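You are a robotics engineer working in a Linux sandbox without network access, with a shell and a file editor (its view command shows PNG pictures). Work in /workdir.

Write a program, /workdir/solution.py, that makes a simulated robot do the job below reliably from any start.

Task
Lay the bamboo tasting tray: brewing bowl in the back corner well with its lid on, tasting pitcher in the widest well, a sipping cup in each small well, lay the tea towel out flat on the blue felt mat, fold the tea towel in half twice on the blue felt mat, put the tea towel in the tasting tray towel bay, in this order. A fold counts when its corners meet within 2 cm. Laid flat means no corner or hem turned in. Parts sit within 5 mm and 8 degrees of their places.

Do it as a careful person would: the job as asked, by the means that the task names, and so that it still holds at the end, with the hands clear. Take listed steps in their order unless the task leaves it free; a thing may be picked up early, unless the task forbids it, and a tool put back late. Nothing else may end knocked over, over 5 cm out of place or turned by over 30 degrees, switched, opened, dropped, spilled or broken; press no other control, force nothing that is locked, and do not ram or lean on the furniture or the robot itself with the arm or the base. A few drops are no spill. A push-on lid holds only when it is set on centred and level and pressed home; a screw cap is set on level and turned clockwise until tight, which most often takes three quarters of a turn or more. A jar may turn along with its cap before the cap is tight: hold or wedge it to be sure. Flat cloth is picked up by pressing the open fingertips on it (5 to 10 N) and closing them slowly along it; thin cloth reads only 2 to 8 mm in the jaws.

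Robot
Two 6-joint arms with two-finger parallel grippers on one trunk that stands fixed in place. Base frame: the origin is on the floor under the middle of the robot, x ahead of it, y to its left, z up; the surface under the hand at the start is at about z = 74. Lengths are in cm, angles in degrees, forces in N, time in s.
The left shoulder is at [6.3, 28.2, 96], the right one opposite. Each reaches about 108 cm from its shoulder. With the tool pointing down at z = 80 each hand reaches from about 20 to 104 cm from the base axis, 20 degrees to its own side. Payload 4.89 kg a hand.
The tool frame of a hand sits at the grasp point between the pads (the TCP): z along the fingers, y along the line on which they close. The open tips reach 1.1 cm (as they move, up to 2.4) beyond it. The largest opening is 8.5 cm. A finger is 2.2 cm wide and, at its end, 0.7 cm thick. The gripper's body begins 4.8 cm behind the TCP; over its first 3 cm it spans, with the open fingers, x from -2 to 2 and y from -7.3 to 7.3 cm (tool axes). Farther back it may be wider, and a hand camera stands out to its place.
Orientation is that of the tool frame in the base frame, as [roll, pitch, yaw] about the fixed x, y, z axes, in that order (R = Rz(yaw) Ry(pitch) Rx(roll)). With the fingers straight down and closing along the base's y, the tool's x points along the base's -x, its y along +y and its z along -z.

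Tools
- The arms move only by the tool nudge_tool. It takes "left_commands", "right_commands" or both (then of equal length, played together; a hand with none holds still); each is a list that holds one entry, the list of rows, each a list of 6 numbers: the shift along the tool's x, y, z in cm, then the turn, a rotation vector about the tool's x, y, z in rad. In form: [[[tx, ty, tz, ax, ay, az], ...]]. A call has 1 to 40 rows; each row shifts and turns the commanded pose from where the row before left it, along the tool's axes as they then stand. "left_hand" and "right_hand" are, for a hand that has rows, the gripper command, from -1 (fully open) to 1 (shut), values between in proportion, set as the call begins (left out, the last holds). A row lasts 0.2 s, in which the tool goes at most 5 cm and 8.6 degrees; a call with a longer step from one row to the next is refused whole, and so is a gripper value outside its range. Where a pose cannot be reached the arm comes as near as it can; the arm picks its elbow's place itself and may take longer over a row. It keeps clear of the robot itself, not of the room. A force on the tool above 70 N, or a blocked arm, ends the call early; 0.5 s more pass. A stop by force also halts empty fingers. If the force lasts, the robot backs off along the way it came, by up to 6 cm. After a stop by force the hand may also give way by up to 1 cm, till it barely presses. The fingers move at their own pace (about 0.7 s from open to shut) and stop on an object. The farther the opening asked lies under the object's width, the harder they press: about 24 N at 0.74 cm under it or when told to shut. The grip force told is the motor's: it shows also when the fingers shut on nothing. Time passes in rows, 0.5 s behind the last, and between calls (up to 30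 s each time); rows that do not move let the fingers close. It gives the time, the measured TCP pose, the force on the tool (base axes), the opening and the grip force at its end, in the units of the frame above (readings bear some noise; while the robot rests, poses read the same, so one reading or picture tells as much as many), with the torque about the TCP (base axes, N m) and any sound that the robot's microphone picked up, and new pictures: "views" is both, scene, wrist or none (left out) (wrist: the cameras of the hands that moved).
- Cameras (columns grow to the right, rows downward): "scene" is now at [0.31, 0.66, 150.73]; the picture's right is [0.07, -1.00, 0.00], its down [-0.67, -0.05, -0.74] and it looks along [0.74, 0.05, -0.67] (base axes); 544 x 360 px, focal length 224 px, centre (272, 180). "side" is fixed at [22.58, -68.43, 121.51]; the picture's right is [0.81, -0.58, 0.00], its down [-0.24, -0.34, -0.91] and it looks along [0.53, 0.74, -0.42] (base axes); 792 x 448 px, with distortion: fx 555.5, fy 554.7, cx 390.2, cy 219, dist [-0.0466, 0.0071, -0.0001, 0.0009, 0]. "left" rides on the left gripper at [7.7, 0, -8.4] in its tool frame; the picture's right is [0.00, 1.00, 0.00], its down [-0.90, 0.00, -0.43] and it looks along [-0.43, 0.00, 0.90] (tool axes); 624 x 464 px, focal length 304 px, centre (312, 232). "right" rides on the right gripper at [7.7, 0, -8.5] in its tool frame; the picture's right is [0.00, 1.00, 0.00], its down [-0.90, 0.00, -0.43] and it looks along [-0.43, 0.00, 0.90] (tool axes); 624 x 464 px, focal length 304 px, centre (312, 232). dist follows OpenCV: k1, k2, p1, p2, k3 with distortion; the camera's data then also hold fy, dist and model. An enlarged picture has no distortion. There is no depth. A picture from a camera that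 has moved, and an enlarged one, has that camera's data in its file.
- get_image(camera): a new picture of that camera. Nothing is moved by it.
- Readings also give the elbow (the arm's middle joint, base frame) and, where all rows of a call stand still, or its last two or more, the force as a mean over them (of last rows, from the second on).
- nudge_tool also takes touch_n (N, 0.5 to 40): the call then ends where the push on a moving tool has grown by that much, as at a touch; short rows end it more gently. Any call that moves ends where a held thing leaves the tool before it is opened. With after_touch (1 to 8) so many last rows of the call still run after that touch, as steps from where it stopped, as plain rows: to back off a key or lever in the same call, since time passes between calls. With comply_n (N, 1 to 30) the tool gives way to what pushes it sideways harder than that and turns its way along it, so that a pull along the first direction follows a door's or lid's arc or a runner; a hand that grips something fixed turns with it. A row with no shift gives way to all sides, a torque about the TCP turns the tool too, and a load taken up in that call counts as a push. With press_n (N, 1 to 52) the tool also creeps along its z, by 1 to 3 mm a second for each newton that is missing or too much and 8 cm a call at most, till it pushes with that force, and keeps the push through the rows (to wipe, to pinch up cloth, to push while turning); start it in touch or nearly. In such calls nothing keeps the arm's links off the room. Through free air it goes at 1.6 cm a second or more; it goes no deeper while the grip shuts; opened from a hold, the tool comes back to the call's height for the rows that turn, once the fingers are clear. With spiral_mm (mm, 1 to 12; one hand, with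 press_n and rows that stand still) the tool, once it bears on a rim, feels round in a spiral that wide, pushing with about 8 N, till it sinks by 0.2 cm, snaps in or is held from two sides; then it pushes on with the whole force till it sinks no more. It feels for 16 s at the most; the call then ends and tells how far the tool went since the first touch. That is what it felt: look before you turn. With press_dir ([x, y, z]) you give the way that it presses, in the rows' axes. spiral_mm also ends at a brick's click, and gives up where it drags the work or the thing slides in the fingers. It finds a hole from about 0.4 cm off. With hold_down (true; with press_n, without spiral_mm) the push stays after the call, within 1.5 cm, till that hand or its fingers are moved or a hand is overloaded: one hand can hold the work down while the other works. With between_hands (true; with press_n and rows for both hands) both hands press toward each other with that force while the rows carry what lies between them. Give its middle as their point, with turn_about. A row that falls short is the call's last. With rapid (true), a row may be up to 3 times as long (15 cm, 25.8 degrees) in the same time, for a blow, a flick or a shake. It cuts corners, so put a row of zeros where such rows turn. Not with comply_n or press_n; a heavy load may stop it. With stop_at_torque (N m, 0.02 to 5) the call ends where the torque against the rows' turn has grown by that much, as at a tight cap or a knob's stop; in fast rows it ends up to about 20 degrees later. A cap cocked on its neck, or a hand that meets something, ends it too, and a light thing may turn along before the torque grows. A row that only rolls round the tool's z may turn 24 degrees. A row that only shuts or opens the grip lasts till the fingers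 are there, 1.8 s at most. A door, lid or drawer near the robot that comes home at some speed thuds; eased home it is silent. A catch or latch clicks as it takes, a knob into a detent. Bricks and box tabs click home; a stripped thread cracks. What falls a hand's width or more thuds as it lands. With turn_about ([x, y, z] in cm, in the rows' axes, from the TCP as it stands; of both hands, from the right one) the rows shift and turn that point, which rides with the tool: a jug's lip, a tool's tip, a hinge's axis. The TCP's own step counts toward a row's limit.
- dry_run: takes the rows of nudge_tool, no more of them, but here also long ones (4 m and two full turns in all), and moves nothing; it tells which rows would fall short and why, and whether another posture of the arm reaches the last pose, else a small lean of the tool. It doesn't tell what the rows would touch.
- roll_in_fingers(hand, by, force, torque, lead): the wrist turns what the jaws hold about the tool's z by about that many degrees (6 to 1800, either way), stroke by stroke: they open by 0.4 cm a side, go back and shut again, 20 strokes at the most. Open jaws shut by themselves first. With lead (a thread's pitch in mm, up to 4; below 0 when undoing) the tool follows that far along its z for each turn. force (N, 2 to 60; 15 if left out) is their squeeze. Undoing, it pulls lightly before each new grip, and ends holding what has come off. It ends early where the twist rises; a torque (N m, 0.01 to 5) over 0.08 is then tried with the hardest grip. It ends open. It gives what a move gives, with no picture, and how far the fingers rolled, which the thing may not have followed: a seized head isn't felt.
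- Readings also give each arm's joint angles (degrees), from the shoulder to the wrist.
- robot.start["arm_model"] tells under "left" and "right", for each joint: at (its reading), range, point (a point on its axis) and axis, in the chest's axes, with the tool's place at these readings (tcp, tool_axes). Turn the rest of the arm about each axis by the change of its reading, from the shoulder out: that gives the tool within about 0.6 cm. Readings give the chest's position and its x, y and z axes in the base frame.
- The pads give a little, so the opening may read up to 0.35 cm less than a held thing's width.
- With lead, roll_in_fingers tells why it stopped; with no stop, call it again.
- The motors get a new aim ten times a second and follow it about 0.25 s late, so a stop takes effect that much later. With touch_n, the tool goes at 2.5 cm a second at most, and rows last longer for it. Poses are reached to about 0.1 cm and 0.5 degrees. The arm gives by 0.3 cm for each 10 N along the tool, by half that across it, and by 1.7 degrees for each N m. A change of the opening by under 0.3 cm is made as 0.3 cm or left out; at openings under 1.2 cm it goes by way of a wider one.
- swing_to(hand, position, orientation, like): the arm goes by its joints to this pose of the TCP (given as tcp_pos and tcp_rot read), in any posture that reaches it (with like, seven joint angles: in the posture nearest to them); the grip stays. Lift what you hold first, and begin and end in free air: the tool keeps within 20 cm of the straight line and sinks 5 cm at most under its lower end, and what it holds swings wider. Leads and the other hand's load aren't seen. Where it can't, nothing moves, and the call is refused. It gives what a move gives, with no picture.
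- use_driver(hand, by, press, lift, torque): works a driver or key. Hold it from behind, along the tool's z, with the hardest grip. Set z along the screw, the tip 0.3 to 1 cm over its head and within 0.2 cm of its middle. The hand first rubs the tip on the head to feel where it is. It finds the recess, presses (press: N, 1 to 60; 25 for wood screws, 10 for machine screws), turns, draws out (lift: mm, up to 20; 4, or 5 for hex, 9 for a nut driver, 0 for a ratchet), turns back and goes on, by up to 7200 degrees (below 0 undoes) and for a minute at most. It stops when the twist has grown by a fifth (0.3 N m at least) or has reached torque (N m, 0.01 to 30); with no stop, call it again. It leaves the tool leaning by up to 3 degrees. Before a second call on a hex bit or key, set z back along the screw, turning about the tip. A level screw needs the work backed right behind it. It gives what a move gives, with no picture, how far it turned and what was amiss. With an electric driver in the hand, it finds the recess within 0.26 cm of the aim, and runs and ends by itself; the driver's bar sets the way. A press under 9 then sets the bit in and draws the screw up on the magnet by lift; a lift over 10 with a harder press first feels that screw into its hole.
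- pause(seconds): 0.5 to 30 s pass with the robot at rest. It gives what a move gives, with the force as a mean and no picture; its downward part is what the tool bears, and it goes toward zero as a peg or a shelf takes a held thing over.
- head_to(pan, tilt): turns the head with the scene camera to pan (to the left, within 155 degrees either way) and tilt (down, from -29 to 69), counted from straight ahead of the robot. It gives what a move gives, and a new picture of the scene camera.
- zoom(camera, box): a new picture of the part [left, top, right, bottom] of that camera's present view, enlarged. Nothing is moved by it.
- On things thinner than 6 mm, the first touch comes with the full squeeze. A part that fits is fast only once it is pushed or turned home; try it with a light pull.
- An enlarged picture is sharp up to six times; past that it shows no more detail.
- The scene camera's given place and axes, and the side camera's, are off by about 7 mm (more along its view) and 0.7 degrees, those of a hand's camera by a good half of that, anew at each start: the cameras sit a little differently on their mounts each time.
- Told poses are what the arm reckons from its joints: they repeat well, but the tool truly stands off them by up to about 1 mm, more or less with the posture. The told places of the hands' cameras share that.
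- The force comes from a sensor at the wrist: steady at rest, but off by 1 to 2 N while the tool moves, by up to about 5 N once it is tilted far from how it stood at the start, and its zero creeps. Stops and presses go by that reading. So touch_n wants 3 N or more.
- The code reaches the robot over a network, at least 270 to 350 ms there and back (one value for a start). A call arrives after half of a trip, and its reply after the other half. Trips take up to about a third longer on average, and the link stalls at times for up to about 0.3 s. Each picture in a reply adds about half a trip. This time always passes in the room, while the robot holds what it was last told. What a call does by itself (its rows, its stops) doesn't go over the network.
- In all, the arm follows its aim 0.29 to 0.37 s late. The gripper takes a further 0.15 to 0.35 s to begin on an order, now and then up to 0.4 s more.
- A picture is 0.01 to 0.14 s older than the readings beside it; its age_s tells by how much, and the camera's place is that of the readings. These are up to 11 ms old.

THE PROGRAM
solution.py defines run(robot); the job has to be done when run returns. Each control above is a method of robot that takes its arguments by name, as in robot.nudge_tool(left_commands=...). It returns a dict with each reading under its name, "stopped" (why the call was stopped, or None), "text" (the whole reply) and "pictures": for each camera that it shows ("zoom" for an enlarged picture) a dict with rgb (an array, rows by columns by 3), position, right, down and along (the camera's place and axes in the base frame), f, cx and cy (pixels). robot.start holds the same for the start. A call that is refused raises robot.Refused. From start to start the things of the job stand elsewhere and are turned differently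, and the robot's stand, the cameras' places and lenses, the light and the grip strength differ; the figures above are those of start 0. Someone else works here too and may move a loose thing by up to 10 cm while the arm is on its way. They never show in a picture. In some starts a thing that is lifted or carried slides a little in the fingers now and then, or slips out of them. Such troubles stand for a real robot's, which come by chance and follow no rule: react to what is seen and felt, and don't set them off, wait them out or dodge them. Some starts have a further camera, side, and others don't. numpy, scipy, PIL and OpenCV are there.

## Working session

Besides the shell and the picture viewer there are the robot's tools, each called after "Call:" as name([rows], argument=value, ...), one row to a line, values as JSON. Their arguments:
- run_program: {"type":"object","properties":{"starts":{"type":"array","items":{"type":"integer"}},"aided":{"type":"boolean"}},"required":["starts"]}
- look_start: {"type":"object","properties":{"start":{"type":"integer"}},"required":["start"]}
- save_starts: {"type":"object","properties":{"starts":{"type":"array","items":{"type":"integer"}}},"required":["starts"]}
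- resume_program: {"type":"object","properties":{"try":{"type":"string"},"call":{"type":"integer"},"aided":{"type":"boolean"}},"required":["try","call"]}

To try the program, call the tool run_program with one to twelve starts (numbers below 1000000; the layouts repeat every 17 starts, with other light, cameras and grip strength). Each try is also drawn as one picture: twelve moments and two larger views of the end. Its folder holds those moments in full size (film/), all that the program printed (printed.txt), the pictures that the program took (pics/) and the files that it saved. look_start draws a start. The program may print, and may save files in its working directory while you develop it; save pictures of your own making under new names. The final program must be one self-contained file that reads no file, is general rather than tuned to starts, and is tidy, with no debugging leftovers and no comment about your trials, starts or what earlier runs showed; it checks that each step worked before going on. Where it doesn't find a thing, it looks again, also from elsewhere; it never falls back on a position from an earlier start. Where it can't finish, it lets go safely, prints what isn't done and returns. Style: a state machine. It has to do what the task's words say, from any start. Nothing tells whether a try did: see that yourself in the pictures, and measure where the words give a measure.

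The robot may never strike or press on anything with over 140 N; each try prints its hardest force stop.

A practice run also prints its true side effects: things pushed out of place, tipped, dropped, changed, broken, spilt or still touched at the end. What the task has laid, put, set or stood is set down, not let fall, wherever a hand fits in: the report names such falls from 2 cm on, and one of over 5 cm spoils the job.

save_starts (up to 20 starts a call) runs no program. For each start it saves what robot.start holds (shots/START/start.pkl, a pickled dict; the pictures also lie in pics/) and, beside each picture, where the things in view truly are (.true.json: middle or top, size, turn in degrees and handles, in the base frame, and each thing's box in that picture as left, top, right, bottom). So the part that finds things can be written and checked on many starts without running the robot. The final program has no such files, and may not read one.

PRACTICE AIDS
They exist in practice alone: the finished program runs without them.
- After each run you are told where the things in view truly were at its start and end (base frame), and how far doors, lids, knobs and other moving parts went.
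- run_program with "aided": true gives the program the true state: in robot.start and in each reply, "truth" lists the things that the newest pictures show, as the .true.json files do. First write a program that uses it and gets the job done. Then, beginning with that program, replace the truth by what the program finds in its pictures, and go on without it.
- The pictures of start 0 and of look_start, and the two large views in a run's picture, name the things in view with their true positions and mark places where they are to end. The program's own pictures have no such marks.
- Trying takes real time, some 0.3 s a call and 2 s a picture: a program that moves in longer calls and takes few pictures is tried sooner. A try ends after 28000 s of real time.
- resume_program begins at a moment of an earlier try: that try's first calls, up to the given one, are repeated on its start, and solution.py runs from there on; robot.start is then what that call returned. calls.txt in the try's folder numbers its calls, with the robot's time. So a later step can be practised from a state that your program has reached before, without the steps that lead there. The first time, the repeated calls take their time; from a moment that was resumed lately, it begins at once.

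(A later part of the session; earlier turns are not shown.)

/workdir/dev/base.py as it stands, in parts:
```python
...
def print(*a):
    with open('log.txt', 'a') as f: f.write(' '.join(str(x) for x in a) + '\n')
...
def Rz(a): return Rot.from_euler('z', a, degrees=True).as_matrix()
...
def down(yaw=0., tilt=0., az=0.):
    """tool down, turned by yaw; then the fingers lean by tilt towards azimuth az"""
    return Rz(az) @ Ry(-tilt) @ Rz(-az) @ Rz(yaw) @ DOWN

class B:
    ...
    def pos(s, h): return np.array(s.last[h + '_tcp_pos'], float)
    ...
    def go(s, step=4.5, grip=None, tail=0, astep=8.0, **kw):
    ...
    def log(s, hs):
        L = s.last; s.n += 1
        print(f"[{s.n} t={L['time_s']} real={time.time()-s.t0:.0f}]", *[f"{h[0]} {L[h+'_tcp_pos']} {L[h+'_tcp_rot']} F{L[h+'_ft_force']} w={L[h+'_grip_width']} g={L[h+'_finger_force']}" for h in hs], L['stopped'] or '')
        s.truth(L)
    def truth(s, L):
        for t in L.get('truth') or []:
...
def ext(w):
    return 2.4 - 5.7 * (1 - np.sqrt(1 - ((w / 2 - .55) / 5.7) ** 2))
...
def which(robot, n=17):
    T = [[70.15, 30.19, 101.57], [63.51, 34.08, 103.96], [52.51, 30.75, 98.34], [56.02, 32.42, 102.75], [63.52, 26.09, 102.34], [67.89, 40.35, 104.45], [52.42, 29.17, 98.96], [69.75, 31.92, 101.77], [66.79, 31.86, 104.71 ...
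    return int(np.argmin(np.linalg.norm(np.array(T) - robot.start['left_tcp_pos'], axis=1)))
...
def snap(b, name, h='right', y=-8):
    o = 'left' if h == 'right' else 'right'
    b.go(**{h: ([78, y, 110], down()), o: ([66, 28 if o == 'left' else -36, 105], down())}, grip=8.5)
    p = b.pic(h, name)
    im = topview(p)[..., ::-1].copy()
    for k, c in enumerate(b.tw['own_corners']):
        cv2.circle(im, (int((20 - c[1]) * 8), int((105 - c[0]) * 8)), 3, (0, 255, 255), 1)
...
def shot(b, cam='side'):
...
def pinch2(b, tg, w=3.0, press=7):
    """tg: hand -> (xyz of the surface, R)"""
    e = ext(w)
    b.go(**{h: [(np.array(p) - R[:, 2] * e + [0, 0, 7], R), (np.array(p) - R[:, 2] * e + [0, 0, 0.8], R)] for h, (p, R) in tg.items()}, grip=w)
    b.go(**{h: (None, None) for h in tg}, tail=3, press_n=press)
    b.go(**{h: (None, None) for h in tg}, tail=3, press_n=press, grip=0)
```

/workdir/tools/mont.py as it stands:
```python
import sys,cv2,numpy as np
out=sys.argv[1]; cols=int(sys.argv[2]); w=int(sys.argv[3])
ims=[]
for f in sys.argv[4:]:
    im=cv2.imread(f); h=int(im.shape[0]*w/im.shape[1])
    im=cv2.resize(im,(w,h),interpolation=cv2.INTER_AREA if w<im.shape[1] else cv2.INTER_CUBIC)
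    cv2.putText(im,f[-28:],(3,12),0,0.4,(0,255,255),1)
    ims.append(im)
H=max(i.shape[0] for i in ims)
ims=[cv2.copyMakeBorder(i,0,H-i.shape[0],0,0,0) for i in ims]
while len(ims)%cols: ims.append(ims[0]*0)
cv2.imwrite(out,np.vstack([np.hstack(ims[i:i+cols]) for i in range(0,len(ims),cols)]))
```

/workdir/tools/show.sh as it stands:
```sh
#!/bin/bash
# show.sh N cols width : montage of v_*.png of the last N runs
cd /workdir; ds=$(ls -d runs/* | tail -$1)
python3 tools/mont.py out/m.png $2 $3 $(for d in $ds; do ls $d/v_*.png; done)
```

View /workdir/out/m.png

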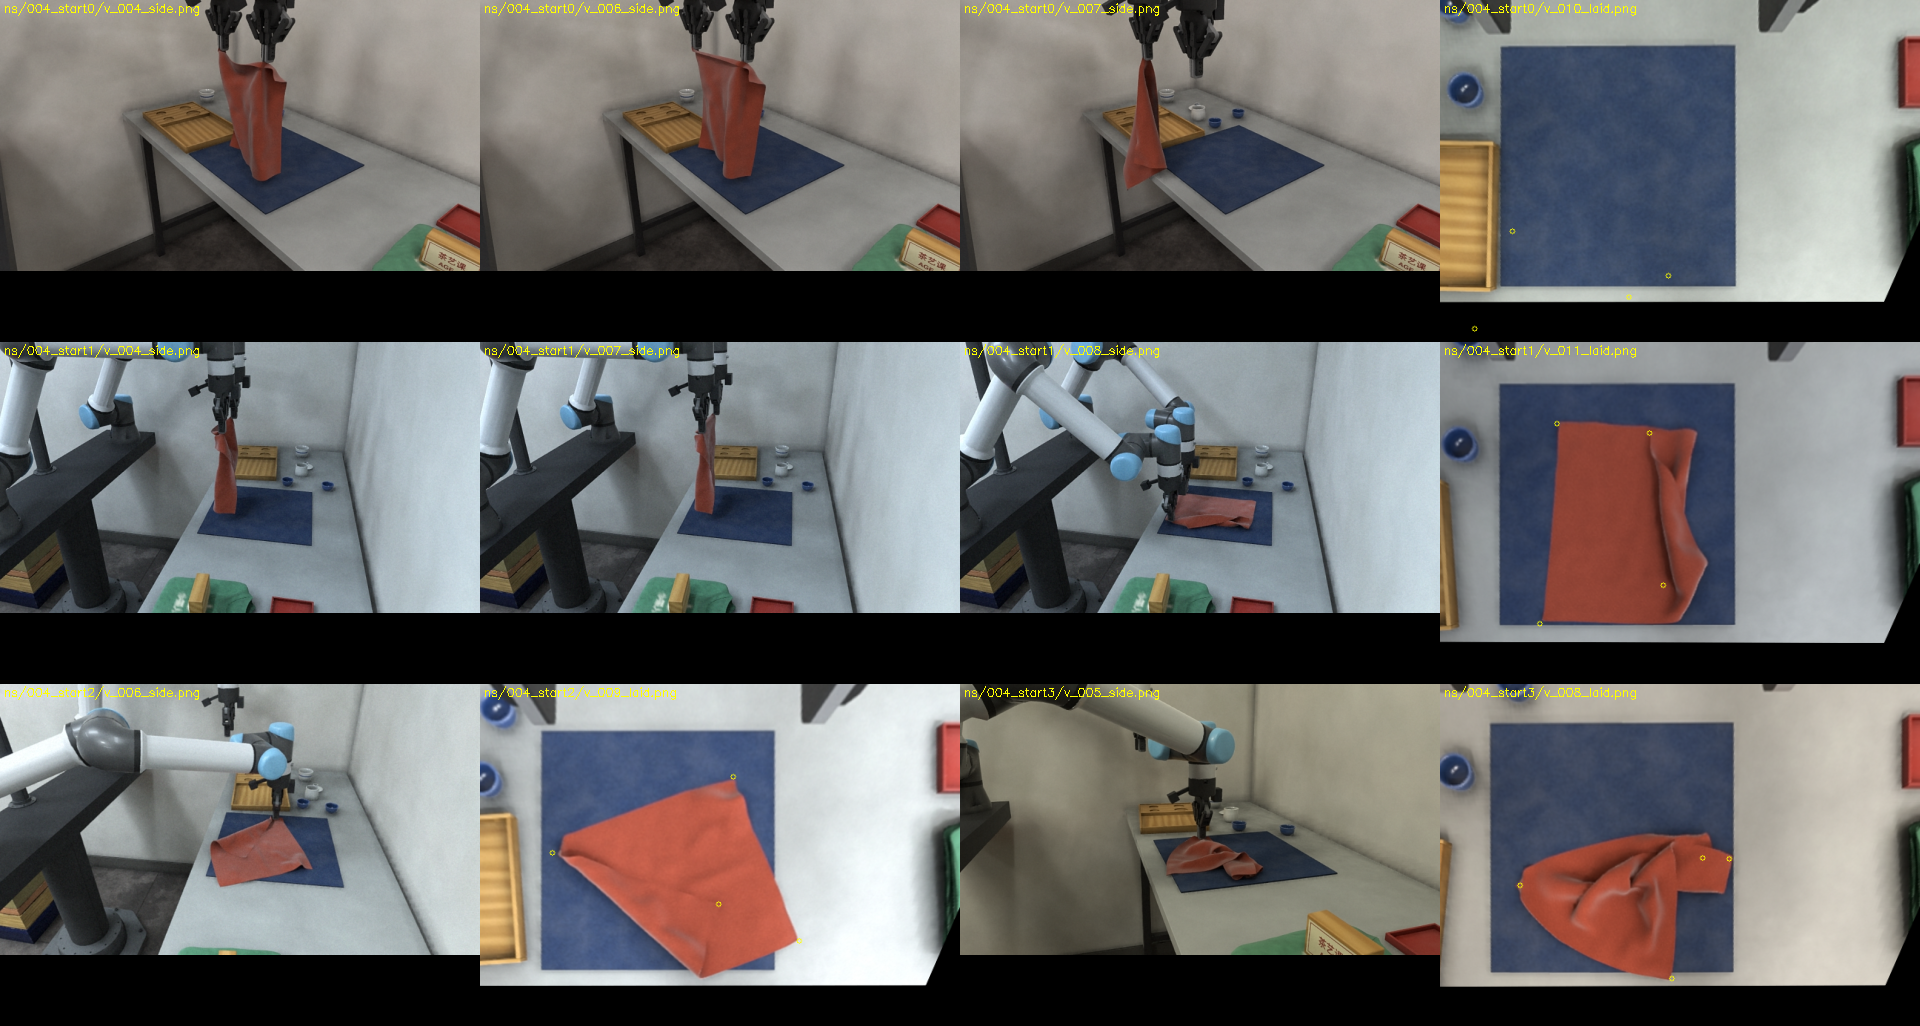

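```bash
cd /workdir; cat > dev/e4.py <<'E'
def run(robot):
    b = B(robot)
    RL = down(-45, 15, -45); RR = down(-45)
    b.go(left=([85, 12, 95], RL), right=([66, -5, 95], RR))
    e = ext(4)
    tg = {'left': ([91.0, 0.9, 74.5], RL), 'right': ([66.0, 3.2, 74.5], down(-90))}
    pinch2(b, tg, w=4)
    pl, pr = b.pos('left'), b.pos('right')
    def pair(c, ang, d, z, tl=0, tr=0):
        u = Rz(ang) @ [0, 1, 0]
        return (np.array([*c, z]) + u * d / 2, down(ang + 45, tl, -30)), (np.array([*c, z]) - u * d / 2, down(ang, tr, 20))
    def path(*a):
        q = [pair(*k) for k in a]
        return dict(left=[k[0] for k in q], right=[k[1] for k in q])
    b.go(**path(([78.5, 0], -92, 24.5, 84, 15), ([79, -4, ], -90, 24, 100, 15), ([80, -5.5], -45, 24, 108, 10), ([82, -5.5], 0, 24.5, 108, 10, 10)), step=3)
    shot(b)
    b.go(**path(([97, -5.5], 0, 24.5, 106, 30, 30), ([95, -5.5], 0, 24.5, 102, 25, 25), ([72, -5.5], 0, 24.5, 81, 0), ([68, -5.5], 0, 24.5, 77.8, 0)), step=2.5)
    shot(b)
    b.go(left=(None, None), right=(None, None), grip=4, tail=2)
    b.go(left=(b.pos('left') + [0, 0, 10], None), right=(b.pos('right') + [0, 0, 10], None))
    snap(b, 'laid')
E
cat dev/base.py dev/e4.py > solution.py; tail -3 runs/004_start1/calls.txt
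```

```text
13 37.7 s nudge_tool
14 41.0 s nudge_tool
15 41.4 s get_image
```

Call:
resume_program(try="004_start1", call=15, aided=true)

```text
start 1: the program ran to its end; ended at 75 s after 12 calls; force stops 0; side effects: none; picture: runs/005_start1/film.png
truly, at the start (base frame, cm): bamboo tasting tray middle [72.2, 36.6, 75.1], turned -86.0 degrees; brewing bowl middle [93.8, 48.5, 76.4], turned 17.0 degrees; tasting pitcher middle [94.2, 27.5, 76.4], turned -7.0 degrees; sipping cup middle [89.0, 16.7, 75.4], turned 9.0 degrees; sipping cup middle [104.8, 15.4, 75.4], turned -21.0 degrees; brewing bowl lid middle [96.0, 35.7, 75.3], turned 3.0 degrees; tea towel middle [77.4, -31.9, 75.4], its own corners [[80.0, -33.5, 74.1], [85.5, -37.3, 74.1], [72.6, -39.1, 74.1], [66.9, -22.2, 74.7]], 37% lying open; blue felt mat top [81.0, -5.5, 74.4], turned -90.0 degrees; tasting tray towel bay top [72.7, 29.8, 74.6], turned -86.0 degrees; bamboo size sign middle [74.0, -56.0, 80.9], turned -85.0 degrees; folded green t-shirt middle [74.3, -55.7, 77.1], turned -89.0 degrees; folded green t-shirt middle [75.4, -56.4, 75.0], turned -91.0 degrees
truly, at the end (base frame, cm): bamboo tasting tray middle [72.2, 36.6, 75.1], turned -86.0 degrees; brewing bowl middle [93.8, 48.5, 76.4], turned 17.0 degrees; tasting pitcher middle [94.2, 27.5, 76.4], turned -7.0 degrees; sipping cup middle [89.0, 16.7, 75.4], turned 9.0 degrees; sipping cup middle [104.8, 15.4, 75.4], turned -21.0 degrees; brewing bowl lid middle [96.0, 35.7, 75.3], turned 3.0 degrees; tea towel middle [84.1, 3.9, 75.2], its own corners [[68.0, 6.9, 75.0], [91.0, 13.7, 74.1], [84.7, -5.2, 74.5], [87.8, 6.3, 74.5]], 42% lying open; blue felt mat top [81.0, -5.5, 74.4], turned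 -90.0 degrees; tasting tray towel bay top [72.7, 29.8, 74.6], turned -86.0 degrees
```

```bash
cd /workdir; d=$(ls -d runs/* | tail -1); cat $d/log.txt | cut -c1-260; tools/show.sh 1 3 560
```

```text
[1 t=44.8 real=3] l [84.91, 11.98, 95.1] [179.8, 15.4, 134.7] F[0.3, 0.4, -0.4] w=8.52 g=0.2 r [66.01, -4.87, 94.94] [-180.0, -0.1, 135.2] F[0.0, -0.1, 0.4] w=8.47 g=0.0 
    tw [[93.1, 3.0, 74.5], [91.7, -10.5, 74.9], [69.5, -12.5, 74.5], [63.8, 5.4, 75.0]] 77.1 0.74
[2 t=48.3 real=7] l [90.54, 1.32, 77.41] [-179.9, 14.8, 135.3] F[0.4, 0.6, -0.2] w=4.03 g=0.1 r [66.09, 3.26, 77.6] [180.0, -0.1, 90.0] F[-0.1, -0.1, 0.4] w=4.03 g=0.2 
[3 t=50.1 real=12] l [90.66, 1.15, 77.04] [-179.9, 14.8, 135.2] F[-2.2, 3.0, 7.5] w=4.08 g=0.6 r [66.08, 3.28, 76.81] [179.9, -0.2, 90.0] F[-0.6, -0.6, 6.9] w=4.03 g=0.7 
    tw [[93.2, 2.9, 74.5], [91.7, -10.5, 74.9], [69.5, -12.5, 74.5], [63.8, 5.5, 74.5]] 77.1 0.74
[4 t=56.7 real=34] l [90.57, 1.1, 77.21] [-179.8, 15.0, 135.1] F[-3.5, -0.4, 6.5] w=0.29 g=4.3 r [66.25, 3.3, 77.0] [179.7, -0.1, 89.9] F[3.0, -0.4, 8.0] w=0.07 g=2.6 
    tw [[91.5, 1.3, 74.5], [92.7, -9.4, 74.9], [69.5, -12.4, 74.5], [65.0, 5.5, 74.5]] 77.3 0.69
[5 t=58.2 real=41] l [90.83, -0.1, 82.49] [176.3, 14.0, 132.7] F[-0.2, 0.1, 0.0] w=0.24 g=2.8 r [66.12, 0.81, 82.39] [-179.9, 0.0, 88.5] F[-0.1, 0.2, -0.2] w=0.0 g=0.0 stopped in row 3 (right hand): the held thing left the tool; the commanded pose is now the m
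    tw [[91.9, 0.5, 79.2], [92.8, -9.1, 75.0], [69.5, -12.4, 74.5], [66.4, 6.7, 74.8]] 80.3 0.68
[6 t=67.0 real=74] l [68.08, 6.72, 77.93] [-179.8, -0.1, -135.2] F[1.4, 0.0, 1.9] w=0.29 g=4.4 r [68.01, -17.86, 77.82] [-179.8, 0.1, -179.9] F[0.1, 0.4, 0.3] w=0.0 g=0.0 
    tw [[68.1, 6.4, 74.6], [91.1, 13.7, 74.1], [84.7, -5.2, 74.5], [87.8, 6.3, 74.5]] 77.1 0.42
    tw [[68.2, 6.5, 74.6], [91.0, 13.7, 74.1], [84.7, -5.2, 74.5], [87.8, 6.3, 74.5]] 77.1 0.42
[7 t=69.8 real=86] l [68.03, 6.69, 77.8] [-179.9, -0.1, -135.2] F[0.4, 0.1, 0.1] w=4.01 g=0.1 r [68.01, -17.84, 77.83] [-179.8, 0.0, -179.9] F[0.4, 0.4, 0.5] w=4.01 g=0.0 
    tw [[68.2, 6.4, 74.7], [91.0, 13.7, 74.1], [84.7, -5.2, 74.5], [87.8, 6.3, 74.5]] 77.1 0.42
[8 t=71.4 real=90] l [67.97, 6.71, 87.79] [-179.9, -0.1, -135.2] F[0.9, 0.3, 0.0] w=4.01 g=0.0 r [68.03, -17.82, 87.82] [-179.8, 0.1, -179.9] F[0.0, -0.4, -0.6] w=4.01 g=0.1 
    tw [[68.0, 6.9, 75.0], [91.0, 13.7, 74.1], [84.7, -5.2, 74.5], [87.8, 6.3, 74.5]] 77.1 0.42
[9 t=73.8 real=92] l [65.94, 27.92, 105.05] [179.9, -0.1, -179.8] F[0.1, 0.3, -0.4] w=8.52 g=0.2 r [78.04, -7.98, 109.97] [-179.8, 0.1, -179.9] F[-0.2, -0.2, -0.2] w=8.47 g=0.0 
```

View /workdir/out/m.png

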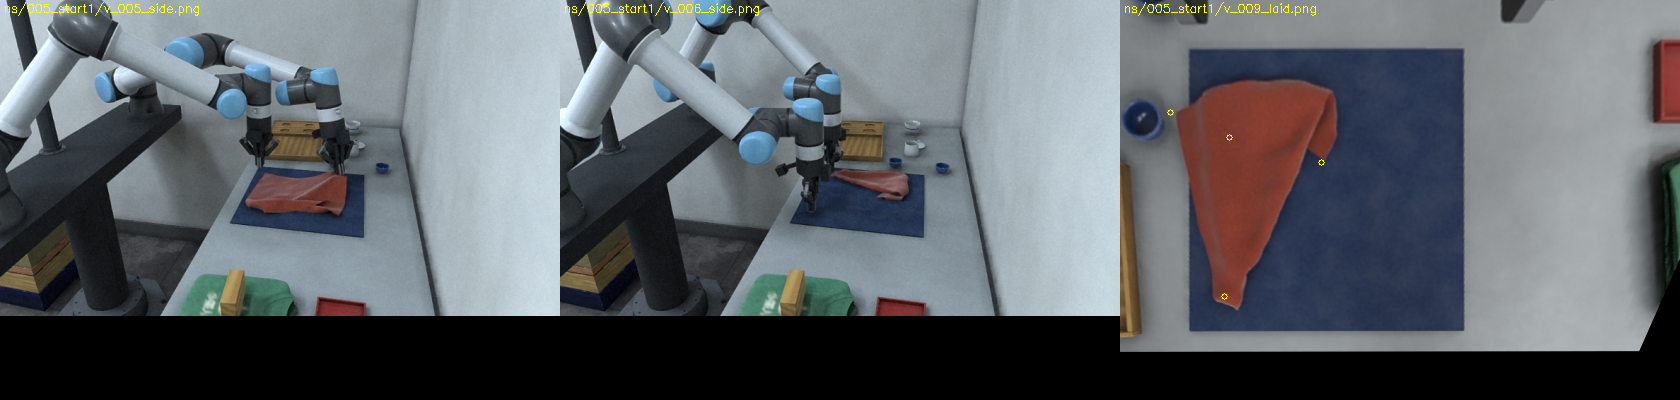

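```bash
cd /workdir; python3 - <<'E'
s=open('dev/base.py').read()
s=s.replace("""    b.go(**{h: (None, None) for h in tg}, tail=3, press_n=press, grip=0)
""","""    b.go(**{h: (None, None) for h in tg}, tail=3, press_n=press, grip=0)
    for k in range(4):
        if min(b.last[h + '_finger_force'] for h in tg) > 12: break
        b.go(**{h: (None, None) for h in tg}, tail=2, grip=0)
""")
s=s.replace("""        s.truth(L)
    def truth""","""        for l in L['text'].split('\\n'):
            if l.split(':')[0] not in L and not l.startswith('stopped'): print('    >', l[:300])
        s.truth(L)
    def truth""")
open('dev/base.py','w').write(s)
E
cat dev/base.py dev/e4.py > solution.py
```

```text
(no output)
```

Call:
resume_program(try="004_start1", call=15, aided=true)

```text
start 1: the program ran to its end; ended at 81 s after 16 calls; force stops 0; side effects: none; picture: runs/006_start1/film.png
truly, at the start (base frame, cm): bamboo tasting tray middle [72.2, 36.6, 75.1], turned -86.0 degrees; brewing bowl middle [93.8, 48.5, 76.4], turned 17.0 degrees; tasting pitcher middle [94.2, 27.5, 76.4], turned -7.0 degrees; sipping cup middle [89.0, 16.7, 75.4], turned 9.0 degrees; sipping cup middle [104.8, 15.4, 75.4], turned -21.0 degrees; brewing bowl lid middle [96.0, 35.7, 75.3], turned 3.0 degrees; tea towel middle [77.4, -31.9, 75.4], its own corners [[80.0, -33.5, 74.1], [85.5, -37.3, 74.1], [72.6, -39.1, 74.1], [66.9, -22.2, 74.7]], 37% lying open; blue felt mat top [81.0, -5.5, 74.4], turned -90.0 degrees; tasting tray towel bay top [72.7, 29.8, 74.6], turned -86.0 degrees; bamboo size sign middle [74.0, -56.0, 80.9], turned -85.0 degrees; folded green t-shirt middle [74.3, -55.7, 77.1], turned -89.0 degrees; folded green t-shirt middle [75.4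, -56.4, 75.0], turned -91.0 degrees
truly, at the end (base frame, cm): bamboo tasting tray middle [72.2, 36.6, 75.1], turned -86.0 degrees; brewing bowl middle [93.8, 48.5, 76.4], turned 17.0 degrees; tasting pitcher middle [94.2, 27.5, 76.4], turned -7.0 degrees; sipping cup middle [89.0, 16.7, 75.4], turned 9.0 degrees; sipping cup middle [104.8, 15.4, 75.4], turned -21.0 degrees; brewing bowl lid middle [96.0, 35.7, 75.3], turned 3.0 degrees; tea towel middle [83.7, 3.8, 75.1], its own corners [[67.0, 8.5, 75.0], [91.6, 11.1, 75.0], [82.0, -5.8, 74.5], [91.0, 15.7, 74.4]], 46% lying open; blue felt mat top [81.0, -5.5, 74.4], turned -90.0 degrees; tasting tray towel bay top [72.7, 29.8, 74.6], turned -86.0 degrees
```

```bash
cd /workdir; d=$(ls -d runs/* | tail -1); cat $d/log.txt | cut -c1-330; tools/show.sh 1 3 560
```

```text
[1 t=44.8 real=3] l [84.93, 12.04, 95.17] [179.7, 15.3, 134.7] F[0.6, 0.7, -0.4] w=8.52 g=0.0 r [66.09, -4.8, 95.02] [180.0, 0.0, 134.9] F[-0.1, -0.2, 0.3] w=8.52 g=0.1 
    tw [[93.1, 3.0, 74.5], [91.7, -10.5, 74.9], [69.5, -12.5, 74.5], [63.8, 5.4, 75.0]] 77.1 0.74
[2 t=47.5 real=6] l [90.54, 1.24, 77.39] [-179.9, 15.0, 134.7] F[0.6, 0.7, 0.0] w=4.03 g=0.2 r [65.98, 3.25, 77.51] [-179.9, -0.1, 90.0] F[0.3, -0.4, 0.1] w=4.03 g=0.0 
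[3 t=49.3 real=11] l [90.66, 1.15, 77.03] [180.0, 15.0, 134.7] F[-1.0, 1.0, 7.0] w=4.08 g=0.4 r [66.0, 3.25, 76.8] [179.9, -0.1, 90.0] F[-1.3, -0.9, 7.2] w=4.08 g=0.5 
    tw [[93.1, 2.9, 74.5], [91.7, -10.5, 74.9], [69.5, -12.5, 74.5], [63.8, 5.6, 74.5]] 77.1 0.74
[4 t=55.9 real=35] l [90.64, 1.18, 77.24] [179.8, 15.0, 134.7] F[-1.1, 1.3, 6.5] w=0.19 g=8.7 r [66.12, 3.22, 77.01] [179.3, -0.2, 90.0] F[3.1, 0.0, 8.4] w=0.29 g=4.9 
    tw [[91.8, 1.9, 74.5], [92.6, -9.5, 75.0], [69.5, -12.4, 74.5], [65.0, 5.5, 74.5]] 77.3 0.7
[5 t=57.5 real=41] l [90.64, 1.18, 77.24] [179.8, 15.0, 134.7] F[-0.9, 1.4, 6.7] w=0.19 g=8.8 r [66.12, 3.22, 77.01] [179.3, -0.2, 90.0] F[3.5, 0.1, 8.6] w=0.29 g=5.4 
[6 t=59.2 real=47] l [90.64, 1.18, 77.24] [179.8, 15.0, 134.7] F[-1.1, 1.2, 6.6] w=0.19 g=7.9 r [66.12, 3.22, 77.01] [179.3, -0.2, 90.0] F[3.4, 0.0, 8.7] w=0.29 g=5.1 
[7 t=60.8 real=52] l [90.64, 1.18, 77.24] [179.8, 15.0, 134.7] F[-1.2, 1.4, 6.4] w=0.19 g=7.4 r [66.12, 3.22, 77.01] [179.3, -0.2, 90.0] F[3.2, -0.2, 8.7] w=0.29 g=4.6 
[8 t=62.4 real=57] l [90.64, 1.18, 77.24] [179.8, 15.0, 134.7] F[-1.2, 1.5, 6.5] w=0.19 g=8.3 r [66.12, 3.22, 77.01] [179.3, -0.2, 90.0] F[3.7, -0.4, 8.4] w=0.29 g=5.0 
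[9 t=65.1 real=66] l [90.89, -2.98, 95.47] [176.1, 14.5, 134.1] F[0.3, 0.9, -0.8] w=0.19 g=7.3 r [66.97, -3.2, 96.92] [-179.1, 0.0, 89.7] F[0.0, -0.3, -0.4] w=0.05 g=0.1 stopped in row 9 (right hand): the held thing left the tool; the commanded pose is now the measured one
    tw [[91.9, -1.5, 92.3], [97.2, -9.0, 74.5], [69.0, -13.0, 74.5], [79.8, 7.1, 75.0]] 93.1 0.46
[10 t=73.1 real=99] l [68.03, 6.74, 77.83] [179.8, 0.3, -134.8] F[0.9, 0.1, 0.5] w=0.19 g=7.7 r [67.97, -17.78, 77.76] [-179.7, 0.0, -179.8] F[0.2, -0.1, 0.0] w=0.05 g=0.1 
    tw [[68.0, 7.1, 74.6], [91.6, 11.1, 75.0], [82.0, -5.8, 74.5], [91.0, 15.7, 74.4]] 77.5 0.45
[11 t=76.1 real=109] l [68.02, 6.76, 77.81] [179.8, 0.2, -135.2] F[0.2, 0.7, -0.2] w=4.01 g=0.0 r [67.99, -17.78, 77.79] [-179.7, 0.0, -179.8] F[0.3, 0.2, -0.1] w=4.03 g=0.1 
    tw [[69.9, 8.3, 74.6], [91.6, 11.1, 75.0], [82.0, -5.8, 74.5], [91.0, 15.7, 74.4]] 77.4 0.45
[12 t=77.7 real=113] l [67.97, 6.79, 87.76] [179.8, 0.2, -135.2] F[0.3, 0.6, -0.3] w=4.01 g=0.1 r [68.03, -17.78, 87.77] [-179.7, 0.0, -179.8] F[-0.4, -0.3, -0.3] w=4.03 g=0.1 
    tw [[67.0, 8.5, 75.0], [91.6, 11.1, 75.0], [82.0, -5.8, 74.5], [91.0, 15.7, 74.4]] 77.4 0.46
[13 t=80.2 real=115] l [65.95, 28.06, 104.93] [-179.7, 0.0, -179.9] F[0.2, -0.2, -0.1] w=8.52 g=0.0 r [78.05, -8.15, 110.09] [179.8, 0.0, 179.8] F[-0.5, -0.1, -0.6] w=8.47 g=0.1 
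```

View /workdir/out/m.png

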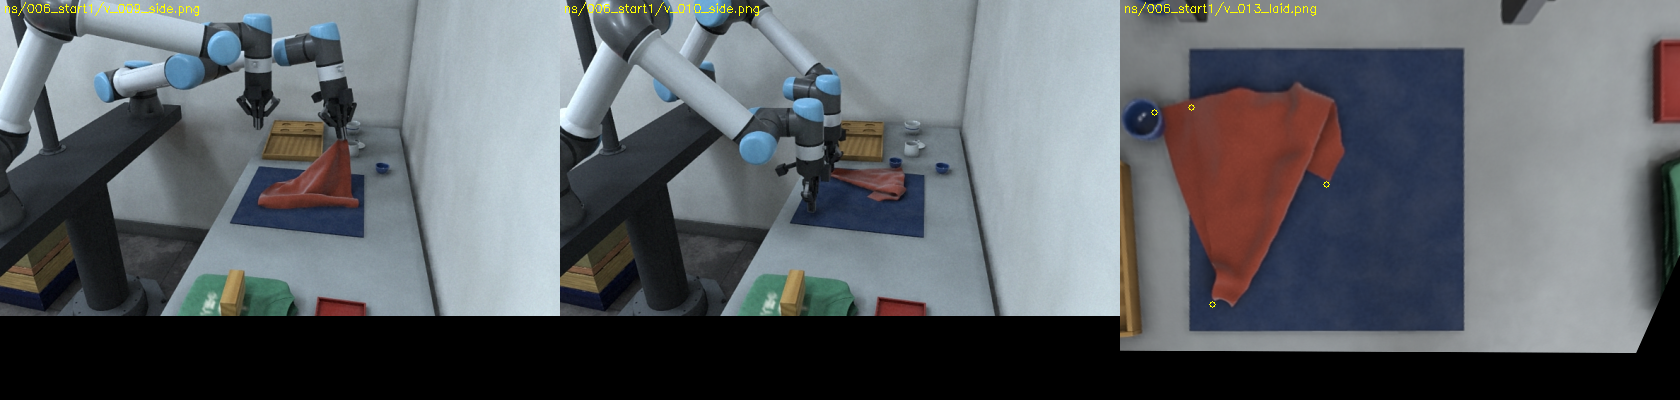

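```bash
cd /workdir; cat > dev/e5.py <<'E'
def run(robot):
    b = B(robot); v = which(robot)
    b.truth = lambda L: None
    P = {'left': [75, 8, 74.4], 'right': [75, -12, 74.4]}
    def test(name, hs, w, tail, press2, rows2=None):
        print('==', name)
        e = ext(w)
        b.go(**{h: [(np.array(P[h]) + [0, 0, e + 5], down()), (np.array(P[h]) + [0, 0, e + .6], down())] for h in hs}, grip=w)
        b.go(**{h: (None, None) for h in hs}, tail=3, press_n=7)
        if rows2:
            for h in hs: b.go(**{h: (None, None)}, tail=tail, grip=0, press_n=7)
        else:
            b.go(**{h: (None, None) for h in hs}, tail=tail, grip=0, **({'press_n': 7} if press2 else {}))
        b.go(**{h: (b.pos(h) + [0, 0, 4], None) for h in hs}, step=1)
    if v == 0:
        test('right only', ['right'], 4, 3, True)
        test('both w4', ['left', 'right'], 4, 3, True)
        test('both w3', ['left', 'right'], 3, 3, True)
    if v == 1:
        test('both w4', ['left', 'right'], 4, 3, True)
        test('both w4 nopress', ['left', 'right'], 4, 3, False)
        test('both w4 seq', ['left', 'right'], 4, 3, True, True)
        test('both w4 long', ['left', 'right'], 4, 20, True)
E
cat dev/base.py dev/e5.py > solution.py
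```

```text
(no output)
```

Call:
run_program(starts=[0,1])

```text
start 0: the program ran to its end; ended at 28 s after 12 calls; force stops 0; side effects: none; picture: runs/007_start0/film.png
truly, at the start (base frame, cm): bamboo tasting tray middle [73.7, 30.3, 75.1], turned -91.0 degrees; brewing bowl middle [91.9, 48.8, 76.4], turned -7.0 degrees; tasting pitcher middle [90.9, 25.2, 76.4], turned -3.0 degrees; sipping cup middle [91.5, 16.2, 75.4], turned 2.0 degrees; sipping cup middle [104.1, 18.1, 75.4], turned -13.0 degrees; brewing bowl lid middle [96.8, 34.3, 75.3], turned 4.0 degrees; tea towel middle [77.4, -31.9, 75.4], its own corners [[80.0, -33.5, 74.1], [85.5, -37.3, 74.1], [72.6, -39.1, 74.1], [66.9, -22.2, 74.7]], 37% lying open; blue felt mat top [81.0, -5.5, 74.4], turned -90.0 degrees; tasting tray towel bay top [73.6, 23.5, 74.6], turned -91.0 degrees; bamboo size sign middle [74.0, -56.0, 80.9], turned -85.0 degrees
truly, at the end (base frame, cm): bamboo tasting tray middle [73.7, 30.3, 75.1], turned -91.0 degrees; brewing bowl middle [91.9, 48.8, 76.4], turned -7.0 degrees; tasting pitcher middle [90.9, 25.2, 76.4], turned -3.0 degrees; sipping cup middle [91.5, 16.2, 75.4], turned 2.0 degrees; sipping cup middle [104.1, 18.1, 75.4], turned -13.0 degrees; brewing bowl lid middle [96.8, 34.3, 75.3], turned 4.0 degrees; tea towel middle [77.4, -31.9, 75.4], its own corners [[80.0, -33.5, 74.1], [85.5, -37.3, 74.1], [72.6, -39.1, 74.1], [66.9, -22.2, 74.7]], 37% lying open; blue felt mat top [81.0, -5.5, 74.4], turned -90.0 degrees; tasting tray towel bay top [73.6, 23.5, 74.6], turned -91.0 degrees; folded green t-shirt middle [74.3, -55.7, 77.1], turned -89.0 degrees; bamboo size sign middle [74.0, -56.0, 80.9], turned -85.0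 degrees

start 1: the program ran to its end; ended at 41 s after 17 calls; force stops 1, the hardest at 70 N; side effects: none; picture: runs/007_start1/film.png
truly, at the start (base frame, cm): bamboo tasting tray middle [72.2, 36.6, 75.1], turned -86.0 degrees; brewing bowl middle [93.8, 48.5, 76.4], turned 17.0 degrees; tasting pitcher middle [94.2, 27.5, 76.4], turned -7.0 degrees; sipping cup middle [89.0, 16.7, 75.4], turned 9.0 degrees; sipping cup middle [104.8, 15.4, 75.4], turned -21.0 degrees; brewing bowl lid middle [96.0, 35.7, 75.3], turned 3.0 degrees; tea towel middle [77.4, -31.9, 75.4], its own corners [[80.0, -33.5, 74.1], [85.5, -37.3, 74.1], [72.6, -39.1, 74.1], [66.9, -22.2, 74.7]], 37% lying open; blue felt mat top [81.0, -5.5, 74.4], turned -90.0 degrees; tasting tray towel bay top [72.7, 29.8, 74.6], turned -86.0 degrees; bamboo size sign middle [74.0, -56.0, 80.9], turned -85.0 degrees; folded green t-shirt middle [74.3, -55.7, 77.1], turned -89.0 degrees; folded green t-shirt middle [75.4, -56.4, 75.0], turned -91.0 degrees
truly, at the end (base frame, cm): bamboo tasting tray middle [72.2, 36.6, 75.1], turned -86.0 degrees; brewing bowl middle [93.8, 48.5, 76.4], turned 17.0 degrees; tasting pitcher middle [94.2, 27.5, 76.4], turned -7.0 degrees; sipping cup middle [89.0, 16.7, 75.4], turned 9.0 degrees; sipping cup middle [104.8, 15.4, 75.4], turned -21.0 degrees; brewing bowl lid middle [96.0, 35.7, 75.3], turned 3.0 degrees; tea towel middle [77.4, -31.9, 75.4], its own corners [[80.0, -33.5, 74.1], [85.5, -37.3, 74.1], [72.6, -39.1, 74.1], [66.9, -22.2, 74.7]], 37% lying open; blue felt mat top [81.0, -5.5, 74.4], turned -90.0 degrees; tasting tray towel bay top [72.7, 29.8, 74.6], turned -86.0 degrees; folded green t-shirt middle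 [74.3, -55.7, 77.1], turned -89.0 degrees; bamboo size sign middle [74.0, -56.0, 80.9], turned -85.0 degrees; folded green t-shirt middle [75.4, -56.4, 75.0], turned -91.0 degrees
```

```bash
cd /workdir; for d in $(ls -d runs/* | tail -2); do cat $d/log.txt | sed -E 's/\[-?[0-9.]+, -?[0-9.]+, (-?[0-9.]+)\] \[[^]]*\]/z=\1/g' | cut -c1-250; done
```

```text
== right only
[1 t=2.5 real=2] r z=77.22 F[-0.7, -0.4, 0.2] w=4.03 g=0.0 
[2 t=4.3 real=4] r z=76.71 F[-3.2, -0.5, 10.2] w=4.12 g=1.2 
[3 t=10.9 real=10] r z=76.88 F[-1.4, -0.3, 7.5] w=0.12 g=2.6 
[4 t=12.2 real=12] r z=79.14 F[-0.6, -0.1, 0.0] w=0.03 g=0.1 stopped in row 3 (right hand): the held thing left the tool; the commanded pose is now the measured one
== both w4
[5 t=14.9 real=13] l z=77.24 F[0.4, 0.5, 0.4] w=4.03 g=0.1 r z=77.22 F[-0.8, 0.2, 0.3] w=4.03 g=0.0 
[6 t=16.7 real=15] l z=76.63 F[-2.2, 1.5, 9.2] w=4.09 g=0.9 r z=76.7 F[-2.8, -0.5, 9.4] w=4.09 g=0.3 
[7 t=18.6 real=17] l z=76.79 F[1.0, -0.5, 1.5] w=0.0 g=17.3 r z=76.85 F[-0.2, 0.0, 1.0] w=0.0 g=18.8 stopped in row 1 (left hand): the held thing left the tool; the commanded pose is now the measured one
[8 t=20.4 real=19] l z=80.8 F[-0.1, -0.1, -0.2] w=0.0 g=17.4 r z=80.82 F[-0.3, -0.3, 0.4] w=0.0 g=18.6 
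== both w3
[9 t=22.5 real=20] l z=77.27 F[-0.2, 0.4, 0.3] w=2.99 g=0.0 r z=77.31 F[-0.3, 0.0, -0.1] w=2.99 g=0.0 
[10 t=24.3 real=22] l z=76.74 F[-2.7, 1.1, 11.5] w=3.04 g=0.8 r z=76.84 F[-2.0, -0.2, 9.2] w=2.99 g=0.1 
[11 t=26.2 real=24] l z=76.78 F[-1.2, 0.2, 1.1] w=0.0 g=19.8 r z=76.88 F[-1.1, 0.2, 2.1] w=0.0 g=19.4 stopped in row 1 (right hand): the held thing left the tool; the commanded pose is now the measured one
[12 t=28.1 real=26] l z=80.8 F[0.4, 0.4, -0.8] w=0.0 g=19.6 r z=80.84 F[-0.2, -0.1, 0.0] w=0.0 g=19.6 
== both w4
[1 t=2.9 real=3] l z=77.26 F[0.6, 0.7, 0.0] w=4.01 g=0.0 r z=77.26 F[0.1, -0.2, 0.0] w=4.01 g=0.1 
[2 t=4.8 real=5] l z=76.74 F[0.5, 1.2, 8.6] w=4.03 g=0.3 r z=76.66 F[-2.1, -0.4, 9.2] w=4.03 g=0.8 
[3 t=6.8 real=7] l z=76.87 F[-0.5, 0.0, 0.7] w=0.0 g=16.9 r z=76.83 F[-0.5, 0.1, 1.9] w=0.0 g=15.9 stopped in row 1 (right hand): the held thing left the tool; the commanded pose is now the measured one
[4 t=8.6 real=9] l z=80.86 F[0.2, 0.5, -0.2] w=0.0 g=16.6 r z=80.76 F[-0.3, -0.1, -0.5] w=0.0 g=16.2 
== both w4 nopress
[5 t=10.0 real=10] l z=77.26 F[0.3, 0.4, 0.0] w=4.01 g=0.1 r z=77.28 F[0.0, 0.5, 0.1] w=4.01 g=0.1 
[6 t=11.8 real=12] l z=76.71 F[-2.3, 1.0, 9.4] w=4.03 g=0.9 r z=76.68 F[-2.2, -0.5, 9.5] w=4.03 g=0.4 
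[7 t=13.4 real=14] l z=76.87 F[-2.4, 1.1, 3.2] w=0.0 g=14.2 r z=76.82 F[-3.1, -0.2, 3.7] w=0.0 g=15.4 stopped in row 1 (left hand): the force on the tool passed its limit at 70 N (the readings are from after the stop); the commanded pose is now the m
[8 t=15.2 real=16] l z=80.88 F[0.6, 0.6, -0.4] w=0.0 g=14.4 r z=80.77 F[-0.4, 0.3, -0.3] w=0.0 g=15.5 
== both w4 seq
[9 t=16.6 real=17] l z=77.18 F[0.1, 0.8, 0.0] w=4.01 g=0.1 r z=77.21 F[0.3, 0.1, -0.2] w=4.01 g=0.0 
[10 t=18.5 real=18] l z=76.74 F[-1.6, 1.0, 9.6] w=4.03 g=0.7 r z=76.68 F[-2.0, -0.5, 8.9] w=4.03 g=0.5 
[11 t=21.3 real=21] l z=76.88 F[-0.3, 0.7, 6.0] w=0.0 g=16.7 
[12 t=23.8 real=24] r z=76.83 F[1.1, -0.1, 1.3] w=0.0 g=17.1 stopped in row 1 (right hand): the held thing left the tool; the commanded pose is now the measured one
[13 t=25.6 real=26] l z=80.81 F[-0.2, 0.3, -0.2] w=0.0 g=16.4 r z=80.83 F[-0.2, 0.3, -0.4] w=0.0 g=17.0 
== both w4 long
[14 t=27.7 real=28] l z=77.26 F[0.4, 0.9, -0.1] w=4.01 g=0.0 r z=77.22 F[0.0, -0.4, 0.2] w=4.01 g=0.1 
[15 t=29.6 real=29] l z=76.73 F[-1.6, 0.7, 8.4] w=4.03 g=0.8 r z=76.66 F[-2.0, -0.6, 8.5] w=4.03 g=1.1 
[16 t=39.6 real=41] l z=76.88 F[2.1, 0.2, 7.4] w=0.0 g=17.1 r z=76.86 F[-0.8, -0.4, 7.1] w=0.43 g=2.7 
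[17 t=40.9 real=43] l z=79.03 F[0.6, 0.4, -0.4] w=0.0 g=17.3 r z=79.06 F[0.1, -0.3, -0.6] w=0.0 g=16.4 stopped in row 3 (left hand): the held thing left the tool; the commanded pose is now the measured one
```

```bash
cd /workdir
python3 - <<'E'
s=open('dev/base.py').read()
i=s.index("    b.go(**{h: (None, None) for h in tg}, tail=3, press_n=press, grip=0)")
s=s[:i]+"""    b.go(**{h: (None, None) for h in tg}, tail=2, press_n=press, grip=1.3)
    b.go(**{h: (None, None) for h in tg}, tail=2, grip=0)
"""
s=s.replace("F{L[h+'_ft_force']}","F{L[h+'_ft_force']}").replace(" {L[h+'_tcp_rot']}","").replace("L['stopped'] or '')","(L['stopped'] or '')[:70])")
open('dev/base.py','w').write(s)
E
tail -12 dev/base.py; cat dev/base.py dev/e4.py > solution.py
```

```text
    for k, c in enumerate(b.tw['own_corners']):
        cv2.circle(im, (int((20 - c[1]) * 8), int((105 - c[0]) * 8)), 3, (0, 255, 255), 1)
    cv2.imwrite('v_%03d_%s.png' % (b.n, name), im)
def shot(b, cam='side'):
    p = b.pic(cam); cv2.imwrite('v_%03d_%s.png' % (b.n, cam), p['rgb'][..., ::-1])
def pinch2(b, tg, w=3.0, press=7):
    """tg: hand -> (xyz of the surface, R)"""
    e = ext(w)
    b.go(**{h: [(np.array(p) - R[:, 2] * e + [0, 0, 7], R), (np.array(p) - R[:, 2] * e + [0, 0, 0.8], R)] for h, (p, R) in tg.items()}, grip=w)
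    b.go(**{h: (None, None) for h in tg}, tail=3, press_n=press)
    b.go(**{h: (None, None) for h in tg}, tail=2, press_n=press, grip=1.3)
    b.go(**{h: (None, None) for h in tg}, tail=2, grip=0)
```

Call:
resume_program(try="004_start1", call=15, aided=true)

```text
start 1: the program ran to its end; ended at 77 s after 13 calls; force stops 0; side effects: none; picture: runs/008_start1/film.png
truly, at the start (base frame, cm): bamboo tasting tray middle [72.2, 36.6, 75.1], turned -86.0 degrees; brewing bowl middle [93.8, 48.5, 76.4], turned 17.0 degrees; tasting pitcher middle [94.2, 27.5, 76.4], turned -7.0 degrees; sipping cup middle [89.0, 16.7, 75.4], turned 9.0 degrees; sipping cup middle [104.8, 15.4, 75.4], turned -21.0 degrees; brewing bowl lid middle [96.0, 35.7, 75.3], turned 3.0 degrees; tea towel middle [77.4, -31.9, 75.4], its own corners [[80.0, -33.5, 74.1], [85.5, -37.3, 74.1], [72.6, -39.1, 74.1], [66.9, -22.2, 74.7]], 37% lying open; blue felt mat top [81.0, -5.5, 74.4], turned -90.0 degrees; tasting tray towel bay top [72.7, 29.8, 74.6], turned -86.0 degrees; bamboo size sign middle [74.0, -56.0, 80.9], turned -85.0 degrees; folded green t-shirt middle [74.3, -55.7, 77.1], turned -89.0 degrees; folded green t-shirt middle [75.4, -56.4, 75.0], turned -91.0 degrees
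truly, at the end (base frame, cm): bamboo tasting tray middle [72.2, 36.6, 75.1], turned -86.0 degrees; brewing bowl middle [93.8, 48.5, 76.4], turned 17.0 degrees; tasting pitcher middle [94.2, 27.5, 76.4], turned -7.0 degrees; sipping cup middle [89.0, 16.7, 75.4], turned 9.0 degrees; sipping cup middle [104.8, 15.4, 75.4], turned -21.0 degrees; brewing bowl lid middle [96.0, 35.7, 75.3], turned 3.0 degrees; tea towel middle [85.2, -18.2, 75.2], its own corners [[94.1, -10.6, 74.5], [98.2, -15.8, 74.5], [90.7, -18.4, 74.5], [68.7, -18.2, 74.5]], 49% lying open; blue felt mat top [81.0, -5.5, 74.4], turned -90.0 degrees; tasting tray towel bay top [72.7, 29.8, 74.6], turned -86.0 degrees
```

```bash
cd /workdir; d=$(ls -d runs/* | tail -1); cat $d/log.txt | cut -c1-260; tools/show.sh 1 3 500
```

```text
[1 t=44.8 real=2] l [84.93, 12.04, 95.17] F[0.6, 0.7, -0.4] w=8.52 g=0.0 r [66.09, -4.8, 95.02] F[-0.1, -0.2, 0.3] w=8.52 g=0.1 
    tw [[93.1, 3.0, 74.5], [91.7, -10.5, 74.9], [69.5, -12.5, 74.5], [63.8, 5.4, 75.0]] 77.1 0.74
[2 t=47.5 real=4] l [90.49, 1.21, 77.37] F[0.5, 0.8, 0.2] w=4.03 g=0.2 r [65.91, 3.22, 77.48] F[0.4, -0.2, -0.1] w=4.03 g=0.0 
[3 t=49.3 real=9] l [90.63, 1.17, 77.03] F[-1.5, 3.0, 6.6] w=4.03 g=0.2 r [65.93, 3.23, 76.8] F[-1.5, -1.2, 9.5] w=4.08 g=0.5 
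    tw [[93.2, 2.9, 74.5], [91.7, -10.5, 74.9], [69.5, -12.5, 74.5], [63.8, 5.5, 74.5]] 77.1 0.74
[4 t=51.9 real=15] l [90.59, 1.16, 77.24] F[-1.5, 1.2, 7.2] w=1.39 g=3.0 r [66.0, 3.21, 77.0] F[0.3, -0.9, 7.6] w=1.27 g=2.3 
    tw [[92.2, 2.1, 74.5], [92.3, -9.8, 74.9], [69.5, -12.5, 74.5], [65.4, 5.6, 74.5]] 77.2 0.7
[5 t=58.3 real=30] l [90.56, 1.13, 77.25] F[-1.3, 0.4, 5.2] w=0.55 g=3.0 r [66.0, 3.2, 77.01] F[1.4, -0.5, 5.3] w=0.55 g=4.1 
    tw [[91.7, 1.6, 74.5], [92.4, -9.6, 74.9], [69.4, -12.4, 74.5], [65.3, 5.5, 74.5]] 77.3 0.69
[6 t=59.9 real=35] l [90.75, -0.32, 83.78] F[-0.1, 0.6, -0.3] w=0.0 g=16.8 r [66.24, 0.49, 83.79] F[0.0, 0.0, -0.2] w=0.19 g=20.4 stopped in row 4 (left hand): the held thing left the tool; the comman
    tw [[90.4, 4.2, 74.5], [92.0, -9.0, 75.0], [69.4, -12.4, 74.5], [65.4, 2.2, 81.4]] 82.4 0.64
    tw [[90.3, 4.1, 74.5], [92.0, -9.0, 75.0], [69.4, -12.4, 74.5], [65.5, 2.2, 81.4]] 82.4 0.64
[7 t=68.5 real=63] l [68.0, 6.69, 77.8] F[0.9, 0.9, -0.2] w=0.0 g=16.4 r [68.01, -17.83, 77.82] F[0.4, 0.3, -0.1] w=0.19 g=20.4 
    tw [[94.1, -10.6, 74.5], [98.2, -15.8, 74.5], [90.7, -18.4, 74.5], [68.9, -18.3, 74.5]] 78.1 0.48
[8 t=71.2 real=70] l [68.0, 6.69, 77.79] F[0.8, 0.6, -0.3] w=4.01 g=0.2 r [68.01, -17.82, 77.81] F[0.0, 0.2, -0.3] w=4.01 g=0.0 
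    tw [[94.1, -10.6, 74.5], [98.2, -15.8, 74.5], [90.7, -18.4, 74.5], [68.7, -18.2, 74.5]] 78.1 0.49
[9 t=72.9 real=72] l [68.02, 6.7, 87.78] F[0.2, 0.4, -0.4] w=4.01 g=0.0 r [68.01, -17.83, 87.77] F[0.0, -0.5, -0.6] w=4.01 g=0.0 
[10 t=76.2 real=74] l [66.1, 27.89, 105.01] F[0.5, -0.2, -0.3] w=8.52 g=0.1 r [78.0, -7.87, 110.0] F[0.0, -0.1, -0.2] w=8.52 g=0.0 
```

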